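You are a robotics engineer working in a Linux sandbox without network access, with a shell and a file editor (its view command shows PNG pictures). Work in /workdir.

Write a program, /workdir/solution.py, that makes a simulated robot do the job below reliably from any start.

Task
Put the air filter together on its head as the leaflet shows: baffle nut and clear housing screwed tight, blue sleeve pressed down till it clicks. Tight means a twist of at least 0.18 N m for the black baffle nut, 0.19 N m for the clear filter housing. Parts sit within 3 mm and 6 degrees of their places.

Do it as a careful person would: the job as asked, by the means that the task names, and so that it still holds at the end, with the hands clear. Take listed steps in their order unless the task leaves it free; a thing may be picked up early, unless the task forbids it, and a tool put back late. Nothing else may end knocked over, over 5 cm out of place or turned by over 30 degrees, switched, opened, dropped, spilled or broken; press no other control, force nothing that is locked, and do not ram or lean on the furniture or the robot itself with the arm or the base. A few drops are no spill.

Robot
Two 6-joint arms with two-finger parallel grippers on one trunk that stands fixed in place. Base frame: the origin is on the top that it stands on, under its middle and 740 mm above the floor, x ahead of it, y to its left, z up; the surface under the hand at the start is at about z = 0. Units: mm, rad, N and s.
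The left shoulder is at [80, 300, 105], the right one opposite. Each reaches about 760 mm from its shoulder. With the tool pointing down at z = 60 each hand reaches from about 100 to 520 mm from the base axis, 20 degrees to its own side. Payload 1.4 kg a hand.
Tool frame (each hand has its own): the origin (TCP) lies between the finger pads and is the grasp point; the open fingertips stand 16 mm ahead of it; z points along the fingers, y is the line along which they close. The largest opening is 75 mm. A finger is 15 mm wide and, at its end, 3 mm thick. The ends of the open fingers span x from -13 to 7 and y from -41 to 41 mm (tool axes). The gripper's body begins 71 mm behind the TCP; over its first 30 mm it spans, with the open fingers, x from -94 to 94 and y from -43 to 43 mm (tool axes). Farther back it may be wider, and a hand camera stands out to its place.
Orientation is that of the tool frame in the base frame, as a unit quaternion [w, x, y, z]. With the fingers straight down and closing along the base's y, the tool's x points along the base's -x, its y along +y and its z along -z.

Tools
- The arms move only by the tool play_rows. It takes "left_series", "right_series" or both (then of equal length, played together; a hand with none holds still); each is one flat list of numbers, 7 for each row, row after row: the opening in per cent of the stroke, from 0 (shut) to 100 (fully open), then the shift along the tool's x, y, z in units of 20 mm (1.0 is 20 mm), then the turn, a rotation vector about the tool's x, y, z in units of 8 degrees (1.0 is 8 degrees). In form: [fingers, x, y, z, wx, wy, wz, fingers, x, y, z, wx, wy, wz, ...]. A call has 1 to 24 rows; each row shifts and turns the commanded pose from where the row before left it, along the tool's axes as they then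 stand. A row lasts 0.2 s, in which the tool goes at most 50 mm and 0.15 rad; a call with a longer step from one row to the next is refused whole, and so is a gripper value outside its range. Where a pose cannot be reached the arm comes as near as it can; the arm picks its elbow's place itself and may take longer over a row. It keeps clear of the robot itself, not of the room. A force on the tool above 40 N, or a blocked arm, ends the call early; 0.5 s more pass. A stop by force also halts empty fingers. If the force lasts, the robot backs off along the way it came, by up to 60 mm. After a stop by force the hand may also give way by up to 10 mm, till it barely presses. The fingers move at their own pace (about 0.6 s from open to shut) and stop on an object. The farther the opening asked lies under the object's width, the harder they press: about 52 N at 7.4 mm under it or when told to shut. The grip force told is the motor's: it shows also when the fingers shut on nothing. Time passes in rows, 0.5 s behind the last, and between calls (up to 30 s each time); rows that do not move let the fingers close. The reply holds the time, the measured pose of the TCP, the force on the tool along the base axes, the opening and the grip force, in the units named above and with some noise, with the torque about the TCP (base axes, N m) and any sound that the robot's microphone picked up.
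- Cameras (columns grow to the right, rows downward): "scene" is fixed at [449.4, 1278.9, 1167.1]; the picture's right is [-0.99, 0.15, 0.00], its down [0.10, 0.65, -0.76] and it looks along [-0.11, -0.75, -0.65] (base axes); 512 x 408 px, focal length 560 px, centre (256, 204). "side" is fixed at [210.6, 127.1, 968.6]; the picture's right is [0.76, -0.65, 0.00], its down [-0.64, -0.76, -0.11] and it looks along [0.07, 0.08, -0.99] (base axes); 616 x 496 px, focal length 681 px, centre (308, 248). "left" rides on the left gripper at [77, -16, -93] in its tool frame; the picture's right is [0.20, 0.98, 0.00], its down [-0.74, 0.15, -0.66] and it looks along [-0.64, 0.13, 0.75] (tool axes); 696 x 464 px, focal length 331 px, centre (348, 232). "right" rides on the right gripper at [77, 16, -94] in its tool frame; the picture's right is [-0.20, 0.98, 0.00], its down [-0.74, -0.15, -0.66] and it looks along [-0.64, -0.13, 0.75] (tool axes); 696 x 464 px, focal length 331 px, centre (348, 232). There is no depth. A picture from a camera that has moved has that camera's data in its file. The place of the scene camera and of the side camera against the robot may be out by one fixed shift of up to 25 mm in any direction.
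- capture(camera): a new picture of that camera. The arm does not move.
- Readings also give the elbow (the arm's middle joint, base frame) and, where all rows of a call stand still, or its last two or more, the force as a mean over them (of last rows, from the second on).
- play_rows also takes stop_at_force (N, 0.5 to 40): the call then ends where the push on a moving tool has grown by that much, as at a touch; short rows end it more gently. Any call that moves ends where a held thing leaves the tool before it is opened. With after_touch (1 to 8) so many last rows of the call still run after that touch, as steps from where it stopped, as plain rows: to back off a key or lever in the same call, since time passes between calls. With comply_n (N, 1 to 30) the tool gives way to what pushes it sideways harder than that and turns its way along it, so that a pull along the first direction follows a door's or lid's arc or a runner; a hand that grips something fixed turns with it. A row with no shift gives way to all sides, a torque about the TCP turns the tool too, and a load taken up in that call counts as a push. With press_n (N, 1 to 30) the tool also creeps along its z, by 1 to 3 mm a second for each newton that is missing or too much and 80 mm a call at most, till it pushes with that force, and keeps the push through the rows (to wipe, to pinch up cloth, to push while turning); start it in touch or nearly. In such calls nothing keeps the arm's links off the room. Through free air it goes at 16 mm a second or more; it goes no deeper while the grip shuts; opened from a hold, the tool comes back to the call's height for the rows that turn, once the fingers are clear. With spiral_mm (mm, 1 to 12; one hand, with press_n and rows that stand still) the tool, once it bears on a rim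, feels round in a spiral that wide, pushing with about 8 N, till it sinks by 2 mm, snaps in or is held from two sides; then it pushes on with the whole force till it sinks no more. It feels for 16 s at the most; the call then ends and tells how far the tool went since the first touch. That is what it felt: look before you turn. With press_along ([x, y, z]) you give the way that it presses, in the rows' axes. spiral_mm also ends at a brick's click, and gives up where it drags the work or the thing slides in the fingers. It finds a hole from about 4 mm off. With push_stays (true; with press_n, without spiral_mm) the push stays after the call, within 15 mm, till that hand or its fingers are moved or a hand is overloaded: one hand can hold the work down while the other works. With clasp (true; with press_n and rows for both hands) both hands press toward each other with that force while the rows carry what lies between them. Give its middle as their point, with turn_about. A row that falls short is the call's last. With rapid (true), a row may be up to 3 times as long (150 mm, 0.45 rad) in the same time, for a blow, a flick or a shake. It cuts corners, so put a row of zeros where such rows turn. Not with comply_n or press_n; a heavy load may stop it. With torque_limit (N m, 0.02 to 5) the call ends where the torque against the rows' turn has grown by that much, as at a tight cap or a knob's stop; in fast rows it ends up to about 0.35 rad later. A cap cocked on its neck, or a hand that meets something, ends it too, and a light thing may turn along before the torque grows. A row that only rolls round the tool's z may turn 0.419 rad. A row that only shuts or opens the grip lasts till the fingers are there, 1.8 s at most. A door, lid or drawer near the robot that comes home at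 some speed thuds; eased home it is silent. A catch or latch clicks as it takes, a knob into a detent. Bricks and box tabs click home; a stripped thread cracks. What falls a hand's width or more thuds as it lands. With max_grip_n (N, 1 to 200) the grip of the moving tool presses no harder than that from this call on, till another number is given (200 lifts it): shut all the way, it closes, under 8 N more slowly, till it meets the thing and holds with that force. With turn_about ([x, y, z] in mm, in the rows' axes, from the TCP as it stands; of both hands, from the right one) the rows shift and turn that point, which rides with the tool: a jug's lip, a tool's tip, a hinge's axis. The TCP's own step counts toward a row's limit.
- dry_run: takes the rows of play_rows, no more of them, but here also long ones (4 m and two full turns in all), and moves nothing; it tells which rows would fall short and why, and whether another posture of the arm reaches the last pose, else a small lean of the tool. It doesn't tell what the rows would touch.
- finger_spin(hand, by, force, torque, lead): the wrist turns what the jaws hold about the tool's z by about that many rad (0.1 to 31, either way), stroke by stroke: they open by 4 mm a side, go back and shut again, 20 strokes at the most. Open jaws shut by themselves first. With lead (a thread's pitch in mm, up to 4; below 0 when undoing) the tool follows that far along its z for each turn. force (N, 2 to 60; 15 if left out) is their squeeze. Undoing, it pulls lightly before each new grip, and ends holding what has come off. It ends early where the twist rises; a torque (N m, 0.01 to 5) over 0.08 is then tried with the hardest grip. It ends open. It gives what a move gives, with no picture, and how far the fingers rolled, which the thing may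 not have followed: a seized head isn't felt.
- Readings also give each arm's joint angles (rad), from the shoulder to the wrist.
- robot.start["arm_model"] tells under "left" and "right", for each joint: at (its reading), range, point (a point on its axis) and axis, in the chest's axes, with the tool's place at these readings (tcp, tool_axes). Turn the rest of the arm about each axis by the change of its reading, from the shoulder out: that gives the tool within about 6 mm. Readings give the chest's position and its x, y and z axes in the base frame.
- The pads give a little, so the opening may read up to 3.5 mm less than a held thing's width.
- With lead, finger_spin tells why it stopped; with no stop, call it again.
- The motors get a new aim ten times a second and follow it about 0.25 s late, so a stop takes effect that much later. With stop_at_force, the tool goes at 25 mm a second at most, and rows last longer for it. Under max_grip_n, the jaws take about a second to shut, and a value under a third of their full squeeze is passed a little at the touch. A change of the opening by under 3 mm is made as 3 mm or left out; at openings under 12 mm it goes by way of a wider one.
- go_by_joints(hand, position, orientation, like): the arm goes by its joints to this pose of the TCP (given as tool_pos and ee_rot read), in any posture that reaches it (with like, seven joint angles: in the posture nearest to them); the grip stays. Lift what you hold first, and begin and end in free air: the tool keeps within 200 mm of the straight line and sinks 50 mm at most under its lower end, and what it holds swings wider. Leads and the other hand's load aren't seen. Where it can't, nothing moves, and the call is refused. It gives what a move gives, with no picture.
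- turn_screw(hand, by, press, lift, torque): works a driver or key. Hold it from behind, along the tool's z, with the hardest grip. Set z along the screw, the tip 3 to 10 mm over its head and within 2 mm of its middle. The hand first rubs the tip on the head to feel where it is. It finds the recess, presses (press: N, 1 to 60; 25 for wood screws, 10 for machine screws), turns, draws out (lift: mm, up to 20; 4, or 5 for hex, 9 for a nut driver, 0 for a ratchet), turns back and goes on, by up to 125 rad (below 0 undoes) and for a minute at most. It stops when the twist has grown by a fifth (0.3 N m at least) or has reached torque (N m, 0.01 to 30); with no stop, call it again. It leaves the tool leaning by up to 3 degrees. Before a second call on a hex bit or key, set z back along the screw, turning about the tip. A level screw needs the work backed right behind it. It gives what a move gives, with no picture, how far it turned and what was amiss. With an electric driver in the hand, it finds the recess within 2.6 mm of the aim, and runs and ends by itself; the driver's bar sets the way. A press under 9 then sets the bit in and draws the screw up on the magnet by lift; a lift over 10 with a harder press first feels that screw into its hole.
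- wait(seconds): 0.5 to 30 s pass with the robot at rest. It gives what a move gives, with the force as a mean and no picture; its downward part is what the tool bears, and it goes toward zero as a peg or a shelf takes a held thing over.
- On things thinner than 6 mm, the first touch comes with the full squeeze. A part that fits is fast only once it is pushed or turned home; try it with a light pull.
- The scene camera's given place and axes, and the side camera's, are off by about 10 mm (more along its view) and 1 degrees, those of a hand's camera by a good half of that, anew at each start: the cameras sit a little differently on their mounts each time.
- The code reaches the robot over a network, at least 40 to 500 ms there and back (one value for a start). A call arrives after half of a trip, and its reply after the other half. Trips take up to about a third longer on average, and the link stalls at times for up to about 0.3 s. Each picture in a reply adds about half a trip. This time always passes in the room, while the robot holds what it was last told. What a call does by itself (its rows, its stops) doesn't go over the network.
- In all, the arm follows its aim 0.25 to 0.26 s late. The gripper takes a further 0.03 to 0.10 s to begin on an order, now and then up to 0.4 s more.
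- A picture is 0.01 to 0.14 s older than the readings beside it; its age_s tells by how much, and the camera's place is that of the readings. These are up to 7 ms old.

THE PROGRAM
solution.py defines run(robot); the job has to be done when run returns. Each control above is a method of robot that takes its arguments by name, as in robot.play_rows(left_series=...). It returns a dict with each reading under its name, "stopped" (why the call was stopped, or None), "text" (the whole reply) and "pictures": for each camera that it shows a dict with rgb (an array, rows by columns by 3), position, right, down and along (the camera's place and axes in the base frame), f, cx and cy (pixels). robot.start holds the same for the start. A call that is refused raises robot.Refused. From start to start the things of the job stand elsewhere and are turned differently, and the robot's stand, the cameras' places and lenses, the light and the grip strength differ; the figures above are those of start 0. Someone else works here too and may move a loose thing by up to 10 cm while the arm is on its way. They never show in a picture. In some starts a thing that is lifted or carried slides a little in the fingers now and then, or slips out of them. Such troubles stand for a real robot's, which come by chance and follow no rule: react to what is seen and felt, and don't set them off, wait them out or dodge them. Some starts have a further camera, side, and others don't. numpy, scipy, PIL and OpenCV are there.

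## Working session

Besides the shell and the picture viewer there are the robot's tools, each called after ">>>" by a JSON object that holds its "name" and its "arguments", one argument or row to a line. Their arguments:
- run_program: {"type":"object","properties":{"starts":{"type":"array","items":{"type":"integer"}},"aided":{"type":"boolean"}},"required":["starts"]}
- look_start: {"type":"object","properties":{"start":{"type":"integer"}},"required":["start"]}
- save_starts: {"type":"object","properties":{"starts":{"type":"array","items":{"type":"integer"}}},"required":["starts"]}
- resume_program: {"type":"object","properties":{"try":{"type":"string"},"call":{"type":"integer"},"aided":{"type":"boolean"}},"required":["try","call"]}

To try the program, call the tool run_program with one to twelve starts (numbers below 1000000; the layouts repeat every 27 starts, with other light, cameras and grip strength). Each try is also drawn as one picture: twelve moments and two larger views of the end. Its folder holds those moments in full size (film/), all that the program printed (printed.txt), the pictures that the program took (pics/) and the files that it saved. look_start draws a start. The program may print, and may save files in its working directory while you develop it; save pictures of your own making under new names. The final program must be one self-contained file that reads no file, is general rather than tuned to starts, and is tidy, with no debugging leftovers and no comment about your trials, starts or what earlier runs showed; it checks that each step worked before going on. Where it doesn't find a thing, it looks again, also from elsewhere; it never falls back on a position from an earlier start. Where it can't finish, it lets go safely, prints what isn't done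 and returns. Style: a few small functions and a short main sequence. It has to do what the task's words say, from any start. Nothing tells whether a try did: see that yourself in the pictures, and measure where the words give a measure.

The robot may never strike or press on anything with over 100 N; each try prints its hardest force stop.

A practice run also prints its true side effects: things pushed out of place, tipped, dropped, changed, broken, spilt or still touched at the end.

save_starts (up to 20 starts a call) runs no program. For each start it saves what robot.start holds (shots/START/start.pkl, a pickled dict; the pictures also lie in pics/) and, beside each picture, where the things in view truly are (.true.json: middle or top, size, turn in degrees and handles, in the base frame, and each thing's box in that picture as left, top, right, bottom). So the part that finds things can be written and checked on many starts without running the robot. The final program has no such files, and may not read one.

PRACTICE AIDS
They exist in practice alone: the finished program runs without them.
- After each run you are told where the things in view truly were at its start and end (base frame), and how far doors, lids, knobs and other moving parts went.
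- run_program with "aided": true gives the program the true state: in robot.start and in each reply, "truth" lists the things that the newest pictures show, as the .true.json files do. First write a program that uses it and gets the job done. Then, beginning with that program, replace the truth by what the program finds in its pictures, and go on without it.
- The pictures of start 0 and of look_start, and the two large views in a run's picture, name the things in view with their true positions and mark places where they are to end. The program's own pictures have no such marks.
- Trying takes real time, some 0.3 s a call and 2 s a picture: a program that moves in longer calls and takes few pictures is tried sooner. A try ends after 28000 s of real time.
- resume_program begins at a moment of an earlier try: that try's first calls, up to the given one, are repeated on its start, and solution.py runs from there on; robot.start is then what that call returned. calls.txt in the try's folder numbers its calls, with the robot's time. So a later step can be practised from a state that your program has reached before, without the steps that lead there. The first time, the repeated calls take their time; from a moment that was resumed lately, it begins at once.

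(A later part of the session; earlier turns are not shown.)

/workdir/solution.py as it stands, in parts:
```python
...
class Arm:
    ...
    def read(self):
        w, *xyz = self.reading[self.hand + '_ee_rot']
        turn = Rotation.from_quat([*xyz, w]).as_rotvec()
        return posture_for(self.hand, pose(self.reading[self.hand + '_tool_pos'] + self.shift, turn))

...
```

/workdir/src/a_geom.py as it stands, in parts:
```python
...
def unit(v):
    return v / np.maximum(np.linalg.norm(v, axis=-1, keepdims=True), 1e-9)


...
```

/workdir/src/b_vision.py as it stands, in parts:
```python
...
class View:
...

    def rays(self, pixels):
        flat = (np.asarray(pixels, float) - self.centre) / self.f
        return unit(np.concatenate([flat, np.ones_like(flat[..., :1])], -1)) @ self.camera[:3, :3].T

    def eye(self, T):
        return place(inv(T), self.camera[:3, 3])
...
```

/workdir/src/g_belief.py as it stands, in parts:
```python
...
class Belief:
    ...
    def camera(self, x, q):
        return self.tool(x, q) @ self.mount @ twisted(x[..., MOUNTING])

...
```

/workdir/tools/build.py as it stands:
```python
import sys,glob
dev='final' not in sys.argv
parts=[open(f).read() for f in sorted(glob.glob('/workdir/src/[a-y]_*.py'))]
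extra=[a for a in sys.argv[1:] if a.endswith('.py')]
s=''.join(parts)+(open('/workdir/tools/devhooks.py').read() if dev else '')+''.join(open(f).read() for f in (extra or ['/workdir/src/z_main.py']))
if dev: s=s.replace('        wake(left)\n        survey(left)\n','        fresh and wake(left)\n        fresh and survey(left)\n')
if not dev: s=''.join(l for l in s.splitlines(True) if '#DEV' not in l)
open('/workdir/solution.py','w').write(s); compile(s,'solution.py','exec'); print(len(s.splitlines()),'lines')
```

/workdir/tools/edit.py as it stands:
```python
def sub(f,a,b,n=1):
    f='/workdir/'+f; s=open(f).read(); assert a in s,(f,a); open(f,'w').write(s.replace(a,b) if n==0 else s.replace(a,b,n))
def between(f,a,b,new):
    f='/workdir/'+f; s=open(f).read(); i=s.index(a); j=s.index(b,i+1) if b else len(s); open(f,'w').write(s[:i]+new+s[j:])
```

```bash
cd /workdir && grep -n "SLID" -B12 -A22 runs/049_start371/log.txt | cut -c1-170; echo; grep -n "SLID \[ 0.86" -B8 -A32 runs/049_start367/log.txt | cut -c1-170
```

```text
288-#185 t=366 l play_r1  [110.3 -28.8  31.5]  F -1.1 4.8 -0.8 M -0.05 0.03 0.0 op 64.6 0.0  
289-#186 t=367 l play_r1 max_grip_n=45 [110.  -29.6  31.8]  F 0.0 0.1 0.6 M 0.01 0.01 -0.02 op 46.1 39.7  
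290-#187 t=368 l play_r1  [110.4 -29.4  39.9]  F -0.4 0.2 -3.2 M -0.04 -0.01 0.04 op 46.1 40.8  
291-#188 t=369 l play_r4  [109.9 -30.5 117.9]  F 0.4 2.8 -2.6 M -0.06 0.0 -0.04 op 47.0 0.3  
292-  measure filter housing share 0.41 [ 2.98  0.93 -1.21  0.27 -6.35  0.01] chi 25
293-  measure filter housing share 0.33 [11.16  0.2   1.92 -0.02 -1.57  0.  ] chi 5
294-  measure filter housing share 0.41 [16.6   0.4   0.14  0.38 -9.89  0.01] chi 3
295-travel left [0.85 0.39 1.56 1.19 1.46 1.57] 4 short 0
296-#190 t=376 l play_r24  [260.  -23.5  78.5]  F 3.6 -5.0 0.7 M 0.08 -0.04 -0.07 op 45.4 42.0  
297-  measure filter housing share 0.36 [ 0.15  0.15  0.    0.04 -0.19 -0.  ] chi 1
298-  measure filter housing share 0.39 [ 1.61  0.12  0.1   0.12 -0.52 -0.  ] chi 0
299-  measure filter housing share 0.66 [11.17 -0.33  0.92  0.08  0.16 -0.  ] chi 6
300:  SLID [13.38  0.47  0.99  0.   -0.11  0.  ]
301-#192 t=378 l play_r2  [259.8 -27.7  53. ]  F -0.1 0.0 0.9 M 0.07 0.03 -0.01 op 45.4 41.5  
302-#193 t=378 l play_r1  [257.9 -26.9  50.5]  F 2.3 -2.8 -0.4 M 0.07 0.0 -0.02 op 45.4 41.6  
303-#194 t=381 l play_r8 press_n=2 [258.3 -27.1  43.8]  F -0.7 0.5 1.8 M 0.07 -0.04 0.01 op 45.4 41.6  
304-#195 t=382 l play_r1 max_grip_n=60 [258.1 -27.7  43.1]  F -2.1 2.1 0.9 M 0.05 -0.06 -0.03 op 64.6 0.2  
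305-way out [29.23 29.27 26.79] [10.78 10.8   9.13]
306-#196 t=383 l play_r4  [258.2 -26.7 120.6]  F 0.1 0.2 -2.3 M 0.03 -0.05 0.0 op 64.6 0.0  
307-PLAN left filter housing -3.0 tilt 55 
308-#197 t=384 l play_r1 max_grip_n=60 [258.6 -27.  121. ]  F 0.1 1.1 -1.5 M 0.03 -0.07 -0.01 op 64.6 0.1  
309-travel left [0.54 0.55 1.45 1.36 0.99 1.19] 2 short 0
310-#198 t=386 l play_r5  [297.2   6.8 101.7]  F -0.7 -0.6 1.4 M 0.07 -0.05 0.0 op 64.6 0.1  
311-  confirm 0.76 [216.81 -64.25  25.16]
312-  measure filter housing share 0.76 [-1.32  0.05  0.25  0.04  0.19 -0.06] chi 1
313-   at filter housing [254.87 -30.86  23.4 ]
314-#200 t=388 l play_r4  [272.9 -15.2  53.6]  F 0.1 0.5 1.6 M 0.08 -0.03 -0.02 op 64.6 0.1  
315-  measure filter housing share 0.81 [-0.78  0.19 -0.85 -0.14  0.21  0.02] chi 1
316-#202 t=389 l play_r2  [263.5 -22.3  38.5]  F 0.4 -0.6 1.3 M 0.09 -0.05 -0.04 op 64.6 0.2  
317-#203 t=390 l play_r1  [264.4 -22.1  37.3]  F -2.8 0.7 0.6 M 0.02 0.04 0.02 op 64.6 0.1  
318-  measure filter housing share 0.82 [-0.54 -0.19  1.17 -0.12  0.01 -0.02] chi 2
319-#205 t=391 l play_r1  [262.3 -24.4  31.7]  F -0.5 0.7 1.0 M -0.01 0.05 0.02 op 64.6 0.1  
320-#206 t=392 l play_r1  [261.  -24.   28.3]  F 3.2 -1.5 -0.2 M -0.03 -0.01 -0.03 op 64.6 0.1  
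321-#207 t=393 l play_r1  [261.6 -24.6  29.3]  F 2.7 -0.8 -2.1 M -0.03 -0.02 -0.05 op 64.6 0.0  
322-#208 t=394 l play_r1 max_grip_n=45 [262.7 -25.1  30.5]  F -0.2 -0.6 0.9 M 0.01 0.07 -0.02 op 46.1 41.0  

425-#283 t=634 l play_r2  [394.2 348.1  64.7]  F -0.1 -0.4 2.1 M -0.03 0.03 0.0 op 72.6 0.1  
426-  measure guard sleeve share 0.92 [-0.15  1.25  0.02  0.3   0.16  0.06] chi 2
427-#285 t=636 l play_r1  [397.8 349.3  56.7]  F -0.1 -0.8 2.4 M -0.05 0.04 -0.01 op 72.6 0.1  
428-#286 t=638 l play_r1 max_grip_n=45 [397.5 349.9  56. ]  F -2.5 0.1 -0.6 M 0.01 -0.01 -0.02 op 53.9 41.9  
429-#287 t=639 l play_r1  [397.5 350.   64.3]  F -0.3 -0.5 -2.9 M 0.03 -0.06 0.01 op 54.8 0.7  
430-#288 t=641 l play_r4  [366.1 344.  135.1]  F 0.0 1.3 -3.1 M 0.01 -0.06 -0.04 op 53.9 42.1  
431-  measure guard sleeve share 0.50 [-0.9  -0.77 -5.18  0.15  0.79  0.01] chi 18
432-  measure guard sleeve share 0.91 [ 0.88 -0.87 -7.36 -0.92  0.09  0.03] chi 5
433:  SLID [ 0.86 -0.63 -7.29 -0.01  0.    0.  ]
434-travel left [ 0.44  0.09  1.3   1.36  1.58 -0.03] 4 short 0
435-#290 t=644 l play_r8  [356.9 158.6 234.4] rel [  0.6  -1.7 171.2] F 0.4 0.3 0.8 M -0.04 0.0 -0.02 op 53.0 37.8  
436-  measure guard sleeve share 0.54 [ 0.5   0.03  0.83  0.2   0.32 -0.  ] chi 10
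437-  measure guard sleeve share 0.70 [ 2.36  0.52  0.21  0.23  0.04 -0.01] chi 3
438-  SLID [ 3.21 -0.38 -7.09 -0.01  0.    0.  ]
439-  measure filter head share 0.35 [-0.11  1.56 -0.41  0.2   0.02  0.02] chi 0
440-align miss [  1.55  -3.81 171.4 ]
441-#292 t=646 l play_r1  [352.6 160.5 227.5] rel [ -0.3   1.7 164.4] F 3.9 -1.1 2.6 M -0.02 0.06 -0.04 op 53.0 37.9  
442-#293 t=648 l play_r1  [353.2 160.9 228.6] rel [  0.4   0.8 165.6] F 3.3 -3.0 2.0 M 0.03 0.04 0.01 op 53.0 37.2  
443-  measure guard sleeve share 0.76 [ 0.06  0.33  0.    0.22 -0.   -0.  ] chi 2
444-  measure guard sleeve share 0.75 [ 0.09  0.34 -0.    0.22 -0.02 -0.  ] chi 2
445-  measure filter head share 0.52 [-0.12  0.81 -0.47  0.12  0.07  0.02] chi 0
446-align miss [  0.54   0.35 166.02]
447-CHECKPOINT over_sleeve call 294
448-#295 t=650 l play_r1  [353.3 160.5 224.3] rel [  0.    0.3 161.2] F 0.8 -1.3 0.8 M 0.03 0.02 0.02 op 53.0 37.6  
449-#296 t=651 l play_r1  [353.4 159.4 218.8] rel [ -0.6  -0.5 155.7] F 3.1 -1.3 3.0 M 0.03 0.06 0.05 op 52.8 37.3  
450-#297 t=652 l play_r1  [353.2 160.9 213.5] rel [  0.3   0.6 150.5] F 3.4 -1.7 2.0 M 0.0 0.05 0.04 op 52.8 37.3  
451-#298 t=653 l play_r1  [352.8 160.  208.1] rel [ -0.5   0.3 145. ] F -0.2 0.4 -1.5 M 0.0 -0.01 -0.03 op 52.8 37.3  
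452-#299 t=654 l play_r1  [353.5 160.6 203.8] rel [  0.1  -0.1 140.8] F 3.8 -2.5 3.4 M 0.06 0.03 0.01 op 53.0 37.3  
453-#300 t=656 l play_r1  [353.3 160.5 198.9] rel [  0.    0.3 135.9] F 2.5 -1.8 1.4 M 0.05 0.07 0.01 op 52.8 37.2  
454-#301 t=657 l play_r1  [353.8 160.1 193.4] rel [  0.   -0.2 130.3] F 4.4 -0.9 2.4 M 0.01 0.04 -0.01 op 52.8 37.3  
455-#302 t=658 l play_r1  [353.4 159.9 188.3] rel [ -0.4  -0.  125.2] F 3.7 -1.9 3.0 M 0.03 0.03 0.02 op 52.8 37.0  
456-#303 t=659 l play_r1  [353.3 159.9 183.3] rel [ -0.2  -0.5 120.3] F -4.2 1.9 -3.7 M 0.0 -0.01 0.02 op 52.8 37.2  
457-#304 t=660 l play_r1  [353.2 160.5 178.6] rel [ -0.1   0.3 115.6] F -0.1 -0.8 1.2 M 0.01 0.0 0.03 op 52.8 37.4  
458-#305 t=661 l play_r1  [353.  161.  172.9] rel [  0.2   1.  109.8] F 2.7 -2.4 1.9 M 0.0 0.03 0.02 op 52.8 37.5  
459-#306 t=663 l play_r1  [353.6 159.8 168.7] rel [ -0.3  -0.3 105.6] F 2.3 -0.9 2.5 M 0.02 0.03 -0.04 op 52.8 37.5  
460-#307 t=664 l play_r1  [353.9 160.4 162.8] rel [ 0.4 -0.1 99.7] F 2.6 -1.5 1.4 M 0.01 0.07 0.02 op 52.8 37.7  
461-#308 t=665 l play_r1  [353.3 159.9 157.6] rel [-0.4 -0.1 94.5] F 4.3 -2.2 2.3 M 0.03 0.04 -0.01 op 52.8 37.3  
462-#309 t=666 l play_r1  [353.4 159.9 153. ] rel [-0.4 -0.1 89.9] F 3.6 -1.1 1.7 M 0.02 0.07 -0.01 op 52.8 36.8  
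463-#310 t=667 l play_r1  [353.3 160.3 148.4] rel [-0.2  0.2 85.3] F 2.7 -1.2 0.9 M 0.0 0.08 0.0 op 52.8 37.3  
464-#311 t=668 l play_r1  [353.1 160.6 143.7] rel [ 0.2  0.2 80.7] F 2.5 -1.0 1.8 M 0.03 0.09 -0.02 op 52.8 37.7  
465-#312 t=671 l play_r11 press_n=4 [353.2 161.2 124.3] rel [ 0.7  0.5 61.3] F 2.7 -1.2 1.8 M -0.02 0.09 0.02 op 52.8 36.8  
```

```bash
cd /workdir && python3 tools/build.py final && awk 'length>120{print FILENAME": "FNR": "length}' solution.py; python3 -m pyflakes solution.py 2>&1 | head; python3 - <<'EOF'
import ast,re,collections
s=open('/workdir/solution.py').read(); t=ast.parse(s)
names=collections.Counter(re.findall(r'[A-Za-z_]\w*',s))
defs=[n.name for n in ast.walk(t) if isinstance(n,(ast.FunctionDef,ast.ClassDef))]
tops=[x.id for n in t.body if isinstance(n,ast.Assign) for x in ast.walk(n) if isinstance(x,ast.Name) and isinstance(x.ctx,ast.Store)]
attrs={x.attr for x in ast.walk(t) if isinstance(x,ast.Attribute) and isinstance(x.ctx,ast.Store)}
print('unused',[d for d in defs+tops+list(attrs) if names[d]<2])
L=sorted(((n.end_lineno-n.lineno+1,n.name) for n in ast.walk(t) if isinstance(n,ast.FunctionDef)),reverse=True); print(len(L),L[:8])
for f in ast.walk(t):
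    if isinstance(f,ast.FunctionDef):
        st={x.id for x in ast.walk(f) if isinstance(x,ast.Name) and isinstance(x.ctx,ast.Store)}|{a.arg for a in f.args.args}
        ld={x.id for x in ast.walk(f) if isinstance(x,ast.Name) and isinstance(x.ctx,ast.Load)}
        if st-ld-{'_','self'}: print(f.name,st-ld)
EOF
grep -n "#" solution.py; grep -n -i -E "start|trial|debug|run " solution.py | cut -c1-150
```

```text
1580 lines
python3.13: No module named pyflakes
unused ['rays']
160 [(27, 'route'), (26, 'insert'), (24, 'pick'), (23, 'fit'), (22, 'mount'), (21, 'measure'), (19, 'search'), (19, 'best_fit')]
19:# ---------------------------------------------------------------- geometry
85:# ---------------------------------------------------------------- fitting outlines to pictures
86:# An outline is an array (n, 3, 3): for each sample its point, its tangent and a vector that points out of the body.
267:# ---------------------------------------------------------------- the things of the job
356:# ---------------------------------------------------------------- a gripper as its own camera sees it
358:# The right hand mirrors the left. FINGER_EDGES are the left one's, in tool axes, with y from the finger's pad.
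407:# ---------------------------------------------------------------- finding things on the table
539:# ---------------------------------------------------------------- kinematics and collision model
540:# A posture is the six joint angles of either arm; all functions take stacks of them.
652:# ---------------------------------------------------------------- routes
697:# ---------------------------------------------------------------- what an arm believes
774:# ---------------------------------------------------------------- driving an arm
922:# ---------------------------------------------------------------- choosing grasps
923:# The fingers close across a part's axis. A grasp has a spin about that axis, and a tilt of the fingers against it.
1058:# ---------------------------------------------------------------- looking round
1258:# ---------------------------------------------------------------- taking and setting down
1393:# ---------------------------------------------------------------- work at the head
1542:# ---------------------------------------------------------------- the job
203:        """How well edges run along the outline, from 0 (chance) to 1, for one pose or a stack of them."""
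668:def route(hand, start, goal, carried, bodies, room=30):
670:    ends = np.array([start, goal])
687:        vias = start + along * (goal - start)
691:        ways = np.concatenate([np.tile(start, (24, 1, 1)), vias, np.tile(goal, (24, 1, 1))], 1)
785:        self.reading, self.aperture, self.load, self.other = robot.start, 75, None, None
865:        start = self.tool
866:        if self.follow(posture_for(self.hand, start @ twisted(SHARES[:, None] * twist(inv(start) @ goal))), pace):
979:    """By grasp and spin: how good it is to see the held part, to lower it onto the head and to start its thread."""
1032:    starts, shifts = pulls(part, T)
1040:        touches = frame(starts[k], Z, np.cross(shifts[k], Z)) @ hooks
1171:    fixed = [View(picture) for name, picture in arm.robot.start['pictures'].items() if name not in BASES]
1443:def start_thread(arm):
1476:        start_thread(arm)
1518:    """Run the part down its thread in quick strokes and tighten it in a slow one. Tells whether it is tight."""
```

```bash
cd /workdir && python3 - <<'EOF'
exec(open('/workdir/tools/edit.py').read())
sub('src/b_vision.py','''    def rays(self, pixels):
        flat = (np.asarray(pixels, float) - self.centre) / self.f
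        return unit(np.concatenate([flat, np.ones_like(flat[..., :1])], -1)) @ self.camera[:3, :3].T

''','')
EOF
rm -f resume.txt; python3 tools/build.py; df -h /workdir | tail -1; du -sh runs
```

```text
1671 lines
/dev/vda        252G   16G   66G  20% /
15G	runs
```

>>> {"name": "run_program", "arguments": {
  "starts": [373,374,375,376,377,378,379,380,381,382,383,384]
}}

```text
start 373: the program ran to its end; ended at 646 s after 330 calls; force stops 0; side effects: none; picture: runs/050_start373/film.png
truly, at the start (base frame, mm): white swirl ring middle [460.0, 350.0, 5.0], turned -176.0 degrees; bronze filter element middle [86.0, 98.0, 16.0], turned -9.0 degrees; black baffle nut middle [525.0, 193.0, 6.0], turned 30.0 degrees; clear filter housing middle [284.0, -98.0, 23.0], turned 117.0 degrees; blue guard sleeve middle [409.0, 251.0, 31.0], turned -31.0 degrees; filter leaflet middle [540.0, -95.0, 133.0], turned -137.0 degrees; green pane middle [701.0, 536.0, 21.0], turned -135.0 degrees
truly, at the end (base frame, mm): white swirl ring middle [288.0, 87.0, 71.0], turned 134.0 degrees; bronze filter element middle [287.0, 87.0, 92.0], turned 22.0 degrees; black baffle nut middle [288.0, 87.0, 114.0], turned -164.0 degrees; clear filter housing middle [288.0, 87.0, 106.0], turned 70.0 degrees; blue guard sleeve middle [288.0, 87.0, 87.0], turned -58.0 degrees; filter leaflet middle [540.0, -95.0, 133.0], turned -137.0 degrees

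start 374: the program ran to its end; ended at 586 s after 328 calls; force stops 0; side effects: none; picture: runs/050_start374/film.png
truly, at the start (base frame, mm): white swirl ring middle [314.0, 346.0, 5.0], turned -107.0 degrees; bronze filter element middle [240.0, 124.0, 16.0], turned -26.0 degrees; black baffle nut middle [337.0, 484.0, 6.0], turned -147.0 degrees; clear filter housing middle [436.0, 146.0, 23.0], turned 169.0 degrees; blue guard sleeve middle [184.0, 214.0, 31.0], turned 43.0 degrees; filter leaflet middle [517.0, -24.0, 133.0], turned -136.0 degrees
truly, at the end (base frame, mm): white swirl ring middle [323.0, 193.0, 71.0], turned -146.0 degrees; bronze filter element middle [323.0, 193.0, 92.0], turned 55.0 degrees; black baffle nut middle [323.0, 193.0, 114.0], turned -13.0 degrees; clear filter housing middle [323.0, 193.0, 106.0], turned 123.0 degrees; blue guard sleeve middle [323.0, 193.0, 87.0], turned 78.0 degrees; filter leaflet middle [517.0, -24.0, 133.0], turned -136.0 degrees
guard sleeve: it has been moved
guard sleeve: it is no longer in its place

start 375: the program ran to its end; ended at 737 s after 356 calls; force stops 0; side effects: none; picture: runs/050_start375/film.png
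truly, at the start (base frame, mm): white swirl ring middle [257.0, 58.0, 5.0], turned -101.0 degrees; bronze filter element middle [244.0, -68.0, 16.0], turned -126.0 degrees; black baffle nut middle [554.0, 223.0, 6.0], turned -142.0 degrees; clear filter housing middle [489.0, 82.0, 23.0], turned 22.0 degrees; blue guard sleeve middle [479.0, 272.0, 31.0], turned -166.0 degrees; filter leaflet middle [540.0, -58.0, 133.0], turned -136.0 degrees
truly, at the end (base frame, mm): white swirl ring middle [359.0, 158.0, 71.0], turned -81.0 degrees; bronze filter element middle [358.0, 158.0, 92.0], turned -82.0 degrees; black baffle nut middle [359.0, 158.0, 114.0], turned 41.0 degrees; clear filter housing middle [359.0, 158.0, 106.0], turned -171.0 degrees; blue guard sleeve middle [359.0, 158.0, 87.0], turned 167.0 degrees; filter leaflet middle [540.0, -58.0, 133.0], turned -136.0 degrees

start 376: the program ran to its end; ended at 641 s after 333 calls; force stops 0; side effects: none; picture: runs/050_start376/film.png
truly, at the start (base frame, mm): white swirl ring middle [208.0, 89.0, 5.0], turned 164.0 degrees; bronze filter element middle [155.0, -91.0, 16.0], turned -125.0 degrees; black baffle nut middle [494.0, 197.0, 6.0], turned -76.0 degrees; clear filter housing middle [293.0, 26.0, 23.0], turned -152.0 degrees; blue guard sleeve middle [430.0, 383.0, 31.0], turned -41.0 degrees; filter leaflet middle [496.0, -59.0, 133.0], turned -128.0 degrees
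truly, at the end (base frame, mm): white swirl ring middle [358.0, 157.0, 71.0], turned -164.0 degrees; bronze filter element middle [358.0, 158.0, 92.0], turned -63.0 degrees; black baffle nut middle [359.0, 158.0, 114.0], turned 123.0 degrees; clear filter housing middle [359.0, 158.0, 106.0], turned 13.0 degrees; blue guard sleeve middle [359.0, 158.0, 87.0], turned -78.0 degrees; filter leaflet middle [496.0, -59.0, 133.0], turned -128.0 degrees
guard sleeve: it has been moved
guard sleeve: it is no longer in its place

start 377: the program ran to its end; ended at 618 s after 333 calls; force stops 0; side effects: none; picture: runs/050_start377/film.png
truly, at the start (base frame, mm): white swirl ring middle [285.0, 36.0, 5.0], turned -139.0 degrees; bronze filter element middle [252.0, -23.0, 16.0], turned 132.0 degrees; black baffle nut middle [692.0, 67.0, 6.0], turned -105.0 degrees; clear filter housing middle [201.0, 83.0, 23.0], turned -5.0 degrees; blue guard sleeve middle [403.0, 167.0, 31.0], turned -64.0 degrees; filter leaflet middle [453.0, -215.0, 133.0], turned 163.0 degrees
truly, at the end (base frame, mm): white swirl ring middle [415.0, 8.0, 71.0], turned -9.0 degrees; bronze filter element middle [415.0, 8.0, 92.0], turned 155.0 degrees; black baffle nut middle [415.0, 8.0, 114.0], turned 99.0 degrees; clear filter housing middle [415.0, 8.0, 106.0], turned 37.0 degrees; blue guard sleeve middle [415.0, 8.0, 87.0], turned -50.0 degrees; filter leaflet middle [453.0, -215.0, 133.0], turned 163.0 degrees
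guard sleeve: it has been moved
guard sleeve: it is no longer in its place

start 378: the program ran to its end; ended at 676 s after 329 calls; force stops 0; side effects: none; picture: runs/050_start378/film.png
truly, at the start (base frame, mm): white swirl ring middle [380.0, 115.0, 5.0], turned 38.0 degrees; bronze filter element middle [316.0, 58.0, 16.0], turned -77.0 degrees; black baffle nut middle [367.0, 257.0, 6.0], turned -124.0 degrees; clear filter housing middle [206.0, -4.0, 23.0], turned 88.0 degrees; blue guard sleeve middle [154.0, 212.0, 31.0], turned 130.0 degrees; filter leaflet middle [473.0, -27.0, 133.0], turned -140.0 degrees; green pane middle [666.0, 571.0, 21.0], turned -135.0 degrees
truly, at the end (base frame, mm): white swirl ring middle [252.0, 122.0, 71.0], turned 34.0 degrees; bronze filter element middle [252.0, 123.0, 92.0], turned -92.0 degrees; black baffle nut middle [252.0, 122.0, 114.0], turned 51.0 degrees; clear filter housing middle [252.0, 122.0, 106.0], turned 104.0 degrees; blue guard sleeve middle [252.0, 122.0, 87.0], turned 103.0 degrees; filter leaflet middle [473.0, -27.0, 133.0], turned -140.0 degrees

start 379: the program ran to its end; ended at 645 s after 359 calls; force stops 0; side effects: none; picture: runs/050_start379/film.png
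truly, at the start (base frame, mm): white swirl ring middle [243.0, -1.0, 5.0], turned -14.0 degrees; bronze filter element middle [287.0, 235.0, 16.0], turned 0.0 degrees; black baffle nut middle [392.0, 68.0, 6.0], turned 62.0 degrees; clear filter housing middle [379.0, -158.0, 23.0], turned 74.0 degrees; blue guard sleeve middle [115.0, 80.0, 31.0], turned -169.0 degrees; filter leaflet middle [567.0, -15.0, 133.0], turned -84.0 degrees
truly, at the end (base frame, mm): white swirl ring middle [292.0, 115.0, 71.0], turned 4.0 degrees; bronze filter element middle [292.0, 115.0, 92.0], turned -31.0 degrees; black baffle nut middle [292.0, 115.0, 114.0], turned -126.0 degrees; clear filter housing middle [292.0, 115.0, 106.0], turned 39.0 degrees; blue guard sleeve middle [292.0, 115.0, 87.0], turned -152.0 degrees; filter leaflet middle [567.0, -15.0, 133.0], turned -84.0 degrees
filter element: it has been moved
filter element: it is no longer in its place

start 380: the program ran to its end; ended at 605 s after 320 calls; force stops 0; side effects: none; picture: runs/050_start380/film.png
truly, at the start (base frame, mm): white swirl ring middle [237.0, 203.0, 5.0], turned -84.0 degrees; bronze filter element middle [173.0, 161.0, 16.0], turned 62.0 degrees; black baffle nut middle [381.0, 247.0, 6.0], turned 5.0 degrees; clear filter housing middle [238.0, -44.0, 23.0], turned 152.0 degrees; blue guard sleeve middle [616.0, 246.0, 31.0], turned -116.0 degrees; filter leaflet middle [476.0, -99.0, 133.0], turned -143.0 degrees; green pane middle [737.0, 571.0, 21.0], turned -135.0 degrees
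truly, at the end (base frame, mm): white swirl ring middle [323.0, 123.0, 71.0], turned -100.0 degrees; bronze filter element middle [323.0, 122.0, 92.0], turned 47.0 degrees; black baffle nut middle [323.0, 122.0, 114.0], turned 176.0 degrees; clear filter housing middle [323.0, 122.0, 106.0], turned 43.0 degrees; blue guard sleeve middle [323.0, 122.0, 87.0], turned -154.0 degrees; filter leaflet middle [476.0, -99.0, 133.0], turned -143.0 degrees

start 381: the program ran to its end; ended at 663 s after 347 calls; force stops 0; side effects: none; picture: runs/050_start381/film.png
truly, at the start (base frame, mm): white swirl ring middle [560.0, 381.0, 5.0], turned 166.0 degrees; bronze filter element middle [255.0, -129.0, 16.0], turned 67.0 degrees; black baffle nut middle [236.0, 301.0, 6.0], turned 148.0 degrees; clear filter housing middle [234.0, 169.0, 23.0], turned 154.0 degrees; blue guard sleeve middle [400.0, 44.0, 31.0], turned 19.0 degrees; filter leaflet middle [619.0, -14.0, 133.0], turned -143.0 degrees
truly, at the end (base frame, mm): white swirl ring middle [358.0, 157.0, 71.0], turned 122.0 degrees; bronze filter element middle [358.0, 158.0, 92.0], turned 100.0 degrees; black baffle nut middle [359.0, 158.0, 114.0], turned -14.0 degrees; clear filter housing middle [359.0, 158.0, 106.0], turned 32.0 degrees; blue guard sleeve middle [359.0, 158.0, 87.0], turned 28.0 degrees; filter leaflet middle [619.0, -14.0, 133.0], turned -143.0 degrees
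baffle nut: it has been moved
baffle nut: it is no longer in its place
filter housing: it slipped out of the fingers
filter housing: the arm was stopped on its way

start 382: the program ran to its end; ended at 614 s after 350 calls; force stops 0; side effects: none; picture: runs/050_start382/film.png
truly, at the start (base frame, mm): white swirl ring middle [198.0, 98.0, 5.0], turned 122.0 degrees; bronze filter element middle [430.0, 59.0, 16.0], turned -104.0 degrees; black baffle nut middle [555.0, 453.0, 6.0], turned -112.0 degrees; clear filter housing middle [194.0, -35.0, 23.0], turned -14.0 degrees; blue guard sleeve middle [247.0, 217.0, 31.0], turned 134.0 degrees; filter leaflet middle [584.0, -23.0, 133.0], turned -133.0 degrees
truly, at the end (base frame, mm): white swirl ring middle [359.0, 158.0, 71.0], turned 60.0 degrees; bronze filter element middle [358.0, 158.0, 92.0], turned -100.0 degrees; black baffle nut middle [359.0, 158.0, 114.0], turned 50.0 degrees; clear filter housing middle [359.0, 158.0, 106.0], turned 63.0 degrees; blue guard sleeve middle [359.0, 158.0, 87.0], turned 108.0 degrees; filter leaflet middle [584.0, -23.0, 133.0], turned -133.0 degrees
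swirl ring: it has been moved
swirl ring: it is no longer in its place
swirl ring: the trunk is in the way

start 383: the program ran to its end; ended at 593 s after 332 calls; force stops 0; side effects: none; picture: runs/050_start383/film.png
truly, at the start (base frame, mm): white swirl ring middle [352.0, -72.0, 5.0], turned -132.0 degrees; bronze filter element middle [60.0, -63.0, 16.0], turned -178.0 degrees; black baffle nut middle [243.0, 160.0, 6.0], turned -31.0 degrees; clear filter housing middle [264.0, -113.0, 23.0], turned -54.0 degrees; blue guard sleeve middle [358.0, 182.0, 31.0], turned -86.0 degrees; filter leaflet middle [529.0, -112.0, 133.0], turned -133.0 degrees; green pane middle [666.0, 501.0, 21.0], turned -135.0 degrees; white pane middle [725.0, 560.0, 21.0], turned -135.0 degrees
truly, at the end (base frame, mm): white swirl ring middle [252.0, 51.0, 71.0], turned -159.0 degrees; bronze filter element middle [252.0, 52.0, 92.0], turned 143.0 degrees; black baffle nut middle [252.0, 52.0, 114.0], turned 177.0 degrees; clear filter housing middle [252.0, 52.0, 106.0], turned -180.0 degrees; blue guard sleeve middle [252.0, 52.0, 87.0], turned -110.0 degrees; filter leaflet middle [529.0, -112.0, 133.0], turned -133.0 degrees
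filter housing: it is no longer in its place

start 384: the program ran to its end; ended at 659 s after 363 calls; force stops 0; side effects: none; picture: runs/050_start384/film.png
truly, at the start (base frame, mm): white swirl ring middle [300.0, 233.0, 5.0], turned 139.0 degrees; bronze filter element middle [333.0, 281.0, 16.0], turned 113.0 degrees; black baffle nut middle [514.0, 319.0, 6.0], turned -82.0 degrees; clear filter housing middle [107.0, -87.0, 23.0], turned -31.0 degrees; blue guard sleeve middle [409.0, 342.0, 31.0], turned -46.0 degrees; filter leaflet middle [502.0, -85.0, 133.0], turned -135.0 degrees
truly, at the end (base frame, mm): white swirl ring middle [359.0, 158.0, 71.0], turned 136.0 degrees; bronze filter element middle [358.0, 158.0, 92.0], turned 83.0 degrees; black baffle nut middle [359.0, 158.0, 114.0], turned 33.0 degrees; clear filter housing middle [359.0, 158.0, 106.0], turned 82.0 degrees; blue guard sleeve middle [359.0, 158.0, 87.0], turned -84.0 degrees; filter leaflet middle [502.0, -85.0, 133.0], turned -135.0 degrees
baffle nut: it has been moved
baffle nut: it is no longer in its place
```

```bash
cd /workdir && grep -n "stopped on its way" -B16 -A6 runs/050_start381/log.txt | cut -c1-260; echo; grep -n "trunk is in" -B14 -A8 runs/050_start382/log.txt | cut -c1-260
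```

```text
317-travel left [-0.13  0.12  2.04  1.35  1.08  0.88] 4 short 0
318-#197 t=410 l play_r10  [258.1 219.7 100. ]  F -0.4 -0.7 1.6 M 0.1 0.04 0.03 op 64.6 0.0  
319-  confirm 0.56 [210.28 123.51  21.96]
320-  measure filter housing share 0.56 [ 1.05  0.04  0.44  0.28 -0.17 -0.06] chi 0
321-   at filter housing [232.33 167.98  23.4 ]
322-#199 t=412 l play_r4  [244.3 189.4  53. ]  F -0.5 0.7 1.3 M 0.05 -0.03 -0.07 op 64.6 0.1  
323-  measure filter housing share 0.64 [ 0.67  0.12 -0.49 -0.49  0.08  0.15] chi 2
324-#201 t=414 l play_r2  [237.3 179.9  36.8]  F 2.5 1.2 0.3 M -0.03 0.0 -0.06 op 64.6 0.0  
325-  measure filter housing share 0.76 [ 0.03  0.31  0.03 -0.27  0.07  0.13] chi 1
326-#203 t=416 l play_r1  [235.6 175.9  30.6]  F 2.7 1.6 -0.9 M -0.04 0.04 -0.03 op 64.6 0.1  
327-#204 t=417 l play_r1 max_grip_n=45 [236.  175.1  30.4]  F -0.3 1.5 0.3 M 0.01 0.02 -0.04 op 46.2 43.5  
328-#205 t=418 l play_r1  [236.  175.6  40.2]  F 1.8 0.4 -2.0 M -0.02 -0.04 0.0 op 46.2 43.9  
329-#206 t=420 l play_r4  [259.8 218.9 100.5]  F -3.4 -0.9 -1.1 M -0.01 -0.03 0.06 op 38.2 0.0  
330-TROUBLE filter housing it slipped out of the fingers
331-travel left [-0.31 -0.88  2.27  1.44  1.14  1.24] 2 short 0
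332-#207 t=421 l play_r7  [260.3 218.8 102.2]  F 0.9 1.0 -0.5 M 0.03 0.0 -0.02 op 0.0 3.1 stopped in row 1 (left hand): the held thing left the tool; the commanded pose is now the measured one {'stopped in row 1 (left hand)': 'the held thing left the tool; the
333:TROUBLE filter housing the arm was stopped on its way
334-travel left [ 0.21 -0.59  2.06  1.42  1.43  1.44] 2 short 0
335-#208 t=423 l play_r6  [205.2 202.5 180.9]  F 1.4 0.9 -0.5 M -0.07 -0.02 -0.02 op 0.0 3.0  
336-  sight filter housing 0.59 [234.27 135.61  20.81] 0.0
337-travel left [ 0.67 -0.47  2.02  1.4   1.64  1.27] 2 short 0
338-#210 t=427 l play_r6  [175.1 168.6 164.8]  F -1.6 1.9 -2.5 M -0.01 0.03 0.06 op 0.0 3.2  
339-  sight filter housing 0.61 [233.47 136.21  24.85] 0.0

94-  sight swirl ring 0.77 [195.01 178.65  -8.61] 1.0
95-  measure swirl ring share 0.82 [ 0.29  0.99 -0.79  0.11  0.13 -0.04] chi 0
96-   at swirl ring [196.12 178.92   5.  ]
97-PLAN left swirl ring -3.9 tilt -15 
98-#39 t=70 l play_r1 max_grip_n=60 [185.6 149.8 193.4]  F -0.7 -1.0 0.7 M -0.01 0.04 0.02 op 51.5 0.1  
99-travel left [ 1.33 -0.4   2.31  1.28  1.83 -1.38] 2 short 0
100-#40 t=72 l play_r3  [173.5 168.7 100. ]  F -0.7 -0.5 1.2 M 0.05 0.05 0.01 op 51.5 0.1  
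101-  confirm 0.97 [194.99 177.85  -5.62]
102-  measure swirl ring share 0.74 [ 0.09  0.86 -0.88  0.07  0.17 -0.02] chi 0
103-   at swirl ring [195.86 178.19   5.  ]
104-#42 t=73 l play_r4  [185.8 176.7  45.9]  F -1.0 -1.1 1.4 M 0.04 0.01 0.01 op 51.5 0.0  
105-#43 t=74 l play_r1  [186.7 174.1  45.3]  F -0.6 -0.2 -0.3 M 0.01 -0.01 0.04 op 51.5 0.0  
106-  measure swirl ring share 0.75 [-0.09  1.31 -1.05  0.14  0.16 -0.02] chi 1
107-#45 t=75 l play_r2  [189.8 175.1  31.4]  F -1.1 -1.2 1.6 M 0.02 -0.03 0.03 op 51.5 0.1  {'left hand out of reach, approached as far as the arm can': "row 2 (row 2: the arm would meet the robot's body; short by 5.0 mm and 0.0 rad)"}
108:TROUBLE swirl ring the trunk is in the way
109-PLAN left swirl ring -4.1 tilt 15 
110-#46 t=76 l play_r1 max_grip_n=60 [189.7 175.2  31.4]  F -0.3 -0.1 0.5 M -0.02 0.0 0.04 op 51.5 0.0  
111-travel left [ 0.82 -0.38  2.2   1.29  1.83  1.45] 4 short 0
112-#47 t=82 l play_r24  [172.  162.7  97.2]  F 0.7 -3.2 1.3 M 0.0 -0.06 -0.04 op 51.5 0.1  
113-#48 t=83 l play_r5  [176.5 162.9 100. ]  F 0.2 -0.9 -0.7 M -0.02 -0.02 -0.03 op 51.5 0.0  
114-  confirm 0.91 [197.86 182.    -2.08]
115-  measure swirl ring share 0.91 [-0.68 -1.11 -0.42  0.05  0.1  -0.01] chi 0
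116-   at swirl ring [197.71 180.62   5.  ]
```

>>> {"name": "run_program", "arguments": {
  "starts": [50001,50002,50003,50004,50005,50006,50007,50008,50009,50010,50011,50012]
}}

```text
start 50001: the program ran to its end; ended at 707 s after 361 calls; force stops 0; side effects: none; picture: runs/051_start50001/film.png
truly, at the start (base frame, mm): white swirl ring middle [257.0, 58.0, 5.0], turned -101.0 degrees; bronze filter element middle [244.0, -68.0, 16.0], turned -126.0 degrees; black baffle nut middle [554.0, 223.0, 6.0], turned -142.0 degrees; clear filter housing middle [489.0, 82.0, 23.0], turned 22.0 degrees; blue guard sleeve middle [479.0, 272.0, 31.0], turned -166.0 degrees; filter leaflet middle [540.0, -58.0, 133.0], turned -136.0 degrees
truly, at the end (base frame, mm): white swirl ring middle [359.0, 158.0, 71.0], turned -81.0 degrees; bronze filter element middle [358.0, 158.0, 92.0], turned -117.0 degrees; black baffle nut middle [359.0, 158.0, 114.0], turned 42.0 degrees; clear filter housing middle [359.0, 158.0, 106.0], turned 78.0 degrees; blue guard sleeve middle [359.0, 158.0, 87.0], turned 166.0 degrees; filter leaflet middle [540.0, -58.0, 133.0], turned -136.0 degrees
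filter element: it has been moved
filter element: it is no longer in its place

start 50002: the program ran to its end; ended at 632 s after 319 calls; force stops 0; side effects: none; picture: runs/051_start50002/film.png
truly, at the start (base frame, mm): white swirl ring middle [208.0, 89.0, 5.0], turned 164.0 degrees; bronze filter element middle [155.0, -91.0, 16.0], turned -125.0 degrees; black baffle nut middle [494.0, 197.0, 6.0], turned -76.0 degrees; clear filter housing middle [293.0, 26.0, 23.0], turned -152.0 degrees; blue guard sleeve middle [430.0, 383.0, 31.0], turned -41.0 degrees; filter leaflet middle [496.0, -59.0, 133.0], turned -128.0 degrees
truly, at the end (base frame, mm): white swirl ring middle [358.0, 158.0, 71.0], turned -165.0 degrees; bronze filter element middle [359.0, 158.0, 92.0], turned -62.0 degrees; black baffle nut middle [359.0, 158.0, 114.0], turned 122.0 degrees; clear filter housing middle [359.0, 158.0, 106.0], turned -7.0 degrees; blue guard sleeve middle [359.0, 158.0, 87.0], turned -81.0 degrees; filter leaflet middle [496.0, -59.0, 133.0], turned -128.0 degrees

start 50003: the program ran to its end; ended at 634 s after 334 calls; force stops 0; side effects: none; picture: runs/051_start50003/film.png
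truly, at the start (base frame, mm): white swirl ring middle [285.0, 36.0, 5.0], turned -139.0 degrees; bronze filter element middle [252.0, -23.0, 16.0], turned 132.0 degrees; black baffle nut middle [692.0, 67.0, 6.0], turned -105.0 degrees; clear filter housing middle [201.0, 83.0, 23.0], turned -5.0 degrees; blue guard sleeve middle [403.0, 167.0, 31.0], turned -64.0 degrees; filter leaflet middle [453.0, -215.0, 133.0], turned 163.0 degrees
truly, at the end (base frame, mm): white swirl ring middle [415.0, 8.0, 71.0], turned -140.0 degrees; bronze filter element middle [415.0, 8.0, 92.0], turned 155.0 degrees; black baffle nut middle [415.0, 8.0, 114.0], turned 90.0 degrees; clear filter housing middle [415.0, 8.0, 106.0], turned 54.0 degrees; blue guard sleeve middle [415.0, 8.0, 87.0], turned -76.0 degrees; filter leaflet middle [453.0, -215.0, 133.0], turned 163.0 degrees

start 50004: the program ran to its end; ended at 575 s after 321 calls; force stops 0; side effects: none; picture: runs/051_start50004/film.png
truly, at the start (base frame, mm): white swirl ring middle [380.0, 115.0, 5.0], turned 38.0 degrees; bronze filter element middle [316.0, 58.0, 16.0], turned -77.0 degrees; black baffle nut middle [367.0, 257.0, 6.0], turned -124.0 degrees; clear filter housing middle [206.0, -4.0, 23.0], turned 88.0 degrees; blue guard sleeve middle [154.0, 212.0, 31.0], turned 130.0 degrees; filter leaflet middle [473.0, -25.0, 133.0], turned -140.0 degrees; green pane middle [666.0, 571.0, 21.0], turned -135.0 degrees
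truly, at the end (base frame, mm): white swirl ring middle [252.0, 123.0, 71.0], turned 35.0 degrees; bronze filter element middle [252.0, 123.0, 92.0], turned -92.0 degrees; black baffle nut middle [252.0, 122.0, 114.0], turned 50.0 degrees; clear filter housing middle [252.0, 122.0, 106.0], turned 95.0 degrees; blue guard sleeve middle [252.0, 122.0, 87.0], turned 104.0 degrees; filter leaflet middle [473.0, -25.0, 133.0], turned -140.0 degrees

start 50005: the program ran to its end; ended at 622 s after 355 calls; force stops 0; side effects: none; picture: runs/051_start50005/film.png
truly, at the start (base frame, mm): white swirl ring middle [243.0, -1.0, 5.0], turned -14.0 degrees; bronze filter element middle [287.0, 235.0, 16.0], turned 0.0 degrees; black baffle nut middle [392.0, 68.0, 6.0], turned 62.0 degrees; clear filter housing middle [379.0, -158.0, 23.0], turned 74.0 degrees; blue guard sleeve middle [115.0, 80.0, 31.0], turned -169.0 degrees; filter leaflet middle [567.0, -15.0, 133.0], turned -84.0 degrees
truly, at the end (base frame, mm): white swirl ring middle [292.0, 115.0, 71.0], turned 4.0 degrees; bronze filter element middle [292.0, 115.0, 92.0], turned -30.0 degrees; black baffle nut middle [292.0, 115.0, 114.0], turned -143.0 degrees; clear filter housing middle [292.0, 115.0, 106.0], turned 44.0 degrees; blue guard sleeve middle [292.0, 115.0, 87.0], turned -164.0 degrees; filter leaflet middle [567.0, -15.0, 133.0], turned -84.0 degrees

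start 50006: the program ran to its end; ended at 616 s after 363 calls; force stops 0; side effects: none; picture: runs/051_start50006/film.png
truly, at the start (base frame, mm): white swirl ring middle [237.0, 203.0, 5.0], turned -84.0 degrees; bronze filter element middle [173.0, 161.0, 16.0], turned 62.0 degrees; black baffle nut middle [381.0, 247.0, 6.0], turned 5.0 degrees; clear filter housing middle [238.0, -44.0, 23.0], turned 152.0 degrees; blue guard sleeve middle [616.0, 246.0, 31.0], turned -116.0 degrees; filter leaflet middle [476.0, -99.0, 133.0], turned -143.0 degrees; green pane middle [737.0, 571.0, 21.0], turned -135.0 degrees
truly, at the end (base frame, mm): white swirl ring middle [323.0, 122.0, 71.0], turned -169.0 degrees; bronze filter element middle [324.0, 122.0, 92.0], turned 169.0 degrees; black baffle nut middle [323.0, 122.0, 114.0], turned 179.0 degrees; clear filter housing middle [323.0, 122.0, 106.0], turned -140.0 degrees; blue guard sleeve middle [323.0, 122.0, 87.0], turned -154.0 degrees; filter leaflet middle [476.0, -99.0, 133.0], turned -143.0 degrees
swirl ring: it has been moved
swirl ring: it is no longer in its place
filter element: it slipped out of the fingers

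start 50007: the program ran to its end; ended at 657 s after 341 calls; force stops 0; side effects: none; picture: runs/051_start50007/film.png
truly, at the start (base frame, mm): white swirl ring middle [560.0, 381.0, 5.0], turned 166.0 degrees; bronze filter element middle [255.0, -129.0, 16.0], turned 67.0 degrees; black baffle nut middle [236.0, 301.0, 6.0], turned 148.0 degrees; clear filter housing middle [234.0, 169.0, 23.0], turned 154.0 degrees; blue guard sleeve middle [400.0, 44.0, 31.0], turned 19.0 degrees; filter leaflet middle [619.0, -14.0, 133.0], turned -143.0 degrees
truly, at the end (base frame, mm): white swirl ring middle [359.0, 158.0, 71.0], turned 144.0 degrees; bronze filter element middle [358.0, 158.0, 92.0], turned 100.0 degrees; black baffle nut middle [359.0, 158.0, 114.0], turned -63.0 degrees; clear filter housing middle [359.0, 158.0, 106.0], turned 71.0 degrees; blue guard sleeve middle [359.0, 158.0, 87.0], turned 27.0 degrees; filter leaflet middle [619.0, -14.0, 133.0], turned -143.0 degrees
swirl ring: it has been moved
swirl ring: it is no longer in its place

start 50008: the program ran to its end; ended at 678 s after 323 calls; force stops 0; side effects: none; picture: runs/051_start50008/film.png
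truly, at the start (base frame, mm): white swirl ring middle [198.0, 98.0, 5.0], turned 122.0 degrees; bronze filter element middle [430.0, 59.0, 16.0], turned -104.0 degrees; black baffle nut middle [555.0, 453.0, 6.0], turned -112.0 degrees; clear filter housing middle [194.0, -35.0, 23.0], turned -14.0 degrees; blue guard sleeve middle [247.0, 217.0, 31.0], turned 134.0 degrees; filter leaflet middle [584.0, -23.0, 133.0], turned -133.0 degrees
truly, at the end (base frame, mm): white swirl ring middle [359.0, 158.0, 71.0], turned 154.0 degrees; bronze filter element middle [359.0, 158.0, 92.0], turned -97.0 degrees; black baffle nut middle [359.0, 158.0, 114.0], turned 51.0 degrees; clear filter housing middle [359.0, 158.0, 106.0], turned 73.0 degrees; blue guard sleeve middle [359.0, 158.0, 87.0], turned 103.0 degrees; filter leaflet middle [584.0, -23.0, 133.0], turned -133.0 degrees

start 50009: the program ran to its end; ended at 675 s after 316 calls; force stops 0; side effects: none; picture: runs/051_start50009/film.png
truly, at the start (base frame, mm): white swirl ring middle [352.0, -72.0, 5.0], turned -132.0 degrees; bronze filter element middle [60.0, -63.0, 16.0], turned -178.0 degrees; black baffle nut middle [243.0, 160.0, 6.0], turned -31.0 degrees; clear filter housing middle [264.0, -113.0, 23.0], turned -54.0 degrees; blue guard sleeve middle [358.0, 182.0, 31.0], turned -86.0 degrees; filter leaflet middle [529.0, -112.0, 133.0], turned -133.0 degrees; green pane middle [666.0, 501.0, 21.0], turned -135.0 degrees; white pane middle [725.0, 560.0, 21.0], turned -135.0 degrees
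truly, at the end (base frame, mm): white swirl ring middle [252.0, 51.0, 71.0], turned -169.0 degrees; bronze filter element middle [252.0, 52.0, 92.0], turned 139.0 degrees; black baffle nut middle [252.0, 52.0, 114.0], turned 177.0 degrees; clear filter housing middle [252.0, 52.0, 106.0], turned 21.0 degrees; blue guard sleeve middle [252.0, 52.0, 87.0], turned -109.0 degrees; filter leaflet middle [529.0, -112.0, 133.0], turned -133.0 degrees

start 50010: the program ran to its end; ended at 549 s after 325 calls; force stops 0; side effects: none; picture: runs/051_start50010/film.png
truly, at the start (base frame, mm): white swirl ring middle [300.0, 233.0, 5.0], turned 139.0 degrees; bronze filter element middle [333.0, 281.0, 16.0], turned 113.0 degrees; black baffle nut middle [514.0, 319.0, 6.0], turned -82.0 degrees; clear filter housing middle [107.0, -87.0, 23.0], turned -31.0 degrees; blue guard sleeve middle [409.0, 342.0, 31.0], turned -46.0 degrees; filter leaflet middle [502.0, -85.0, 133.0], turned -135.0 degrees
truly, at the end (base frame, mm): white swirl ring middle [359.0, 158.0, 71.0], turned 136.0 degrees; bronze filter element middle [358.0, 157.0, 92.0], turned 86.0 degrees; black baffle nut middle [359.0, 158.0, 114.0], turned 81.0 degrees; clear filter housing middle [359.0, 158.0, 106.0], turned 75.0 degrees; blue guard sleeve middle [359.0, 158.0, 87.0], turned -75.0 degrees; filter leaflet middle [502.0, -85.0, 133.0], turned -135.0 degrees
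guard sleeve: it has been moved
guard sleeve: it is no longer in its place

start 50011: the program ran to its end; ended at 571 s after 319 calls; force stops 0; side effects: none; picture: runs/051_start50011/film.png
truly, at the start (base frame, mm): white swirl ring middle [456.0, 318.0, 5.0], turned 28.0 degrees; bronze filter element middle [427.0, 23.0, 16.0], turned -108.0 degrees; black baffle nut middle [481.0, 235.0, 6.0], turned -106.0 degrees; clear filter housing middle [239.0, 225.0, 23.0], turned 26.0 degrees; blue guard sleeve middle [302.0, 4.0, 31.0], turned 65.0 degrees; filter leaflet middle [589.0, -13.0, 133.0], turned -135.0 degrees
truly, at the end (base frame, mm): white swirl ring middle [358.0, 158.0, 71.0], turned 2.0 degrees; bronze filter element middle [358.0, 158.0, 92.0], turned -99.0 degrees; black baffle nut middle [359.0, 158.0, 114.0], turned 79.0 degrees; clear filter housing middle [359.0, 158.0, 106.0], turned 26.0 degrees; blue guard sleeve middle [359.0, 158.0, 87.0], turned 87.0 degrees; filter leaflet middle [589.0, -13.0, 133.0], turned -135.0 degrees

start 50012: the program ran to its end; ended at 561 s after 327 calls; force stops 0; side effects: none; picture: runs/051_start50012/film.png
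truly, at the start (base frame, mm): white swirl ring middle [449.0, 278.0, 5.0], turned 40.0 degrees; bronze filter element middle [182.0, 130.0, 16.0], turned 97.0 degrees; black baffle nut middle [316.0, 223.0, 6.0], turned 167.0 degrees; clear filter housing middle [269.0, -77.0, 23.0], turned -132.0 degrees; blue guard sleeve middle [427.0, 201.0, 31.0], turned -48.0 degrees; filter leaflet middle [498.0, -155.0, 133.0], turned -131.0 degrees; green pane middle [701.0, 536.0, 21.0], turned -135.0 degrees
truly, at the end (base frame, mm): white swirl ring middle [287.0, 87.0, 71.0], turned -35.0 degrees; bronze filter element middle [288.0, 87.0, 92.0], turned 71.0 degrees; black baffle nut middle [288.0, 87.0, 114.0], turned -19.0 degrees; clear filter housing middle [288.0, 87.0, 106.0], turned -5.0 degrees; blue guard sleeve middle [288.0, 87.0, 87.0], turned -76.0 degrees; filter leaflet middle [498.0, -155.0, 133.0], turned -131.0 degrees
filter element: it slipped out of the fingers
```

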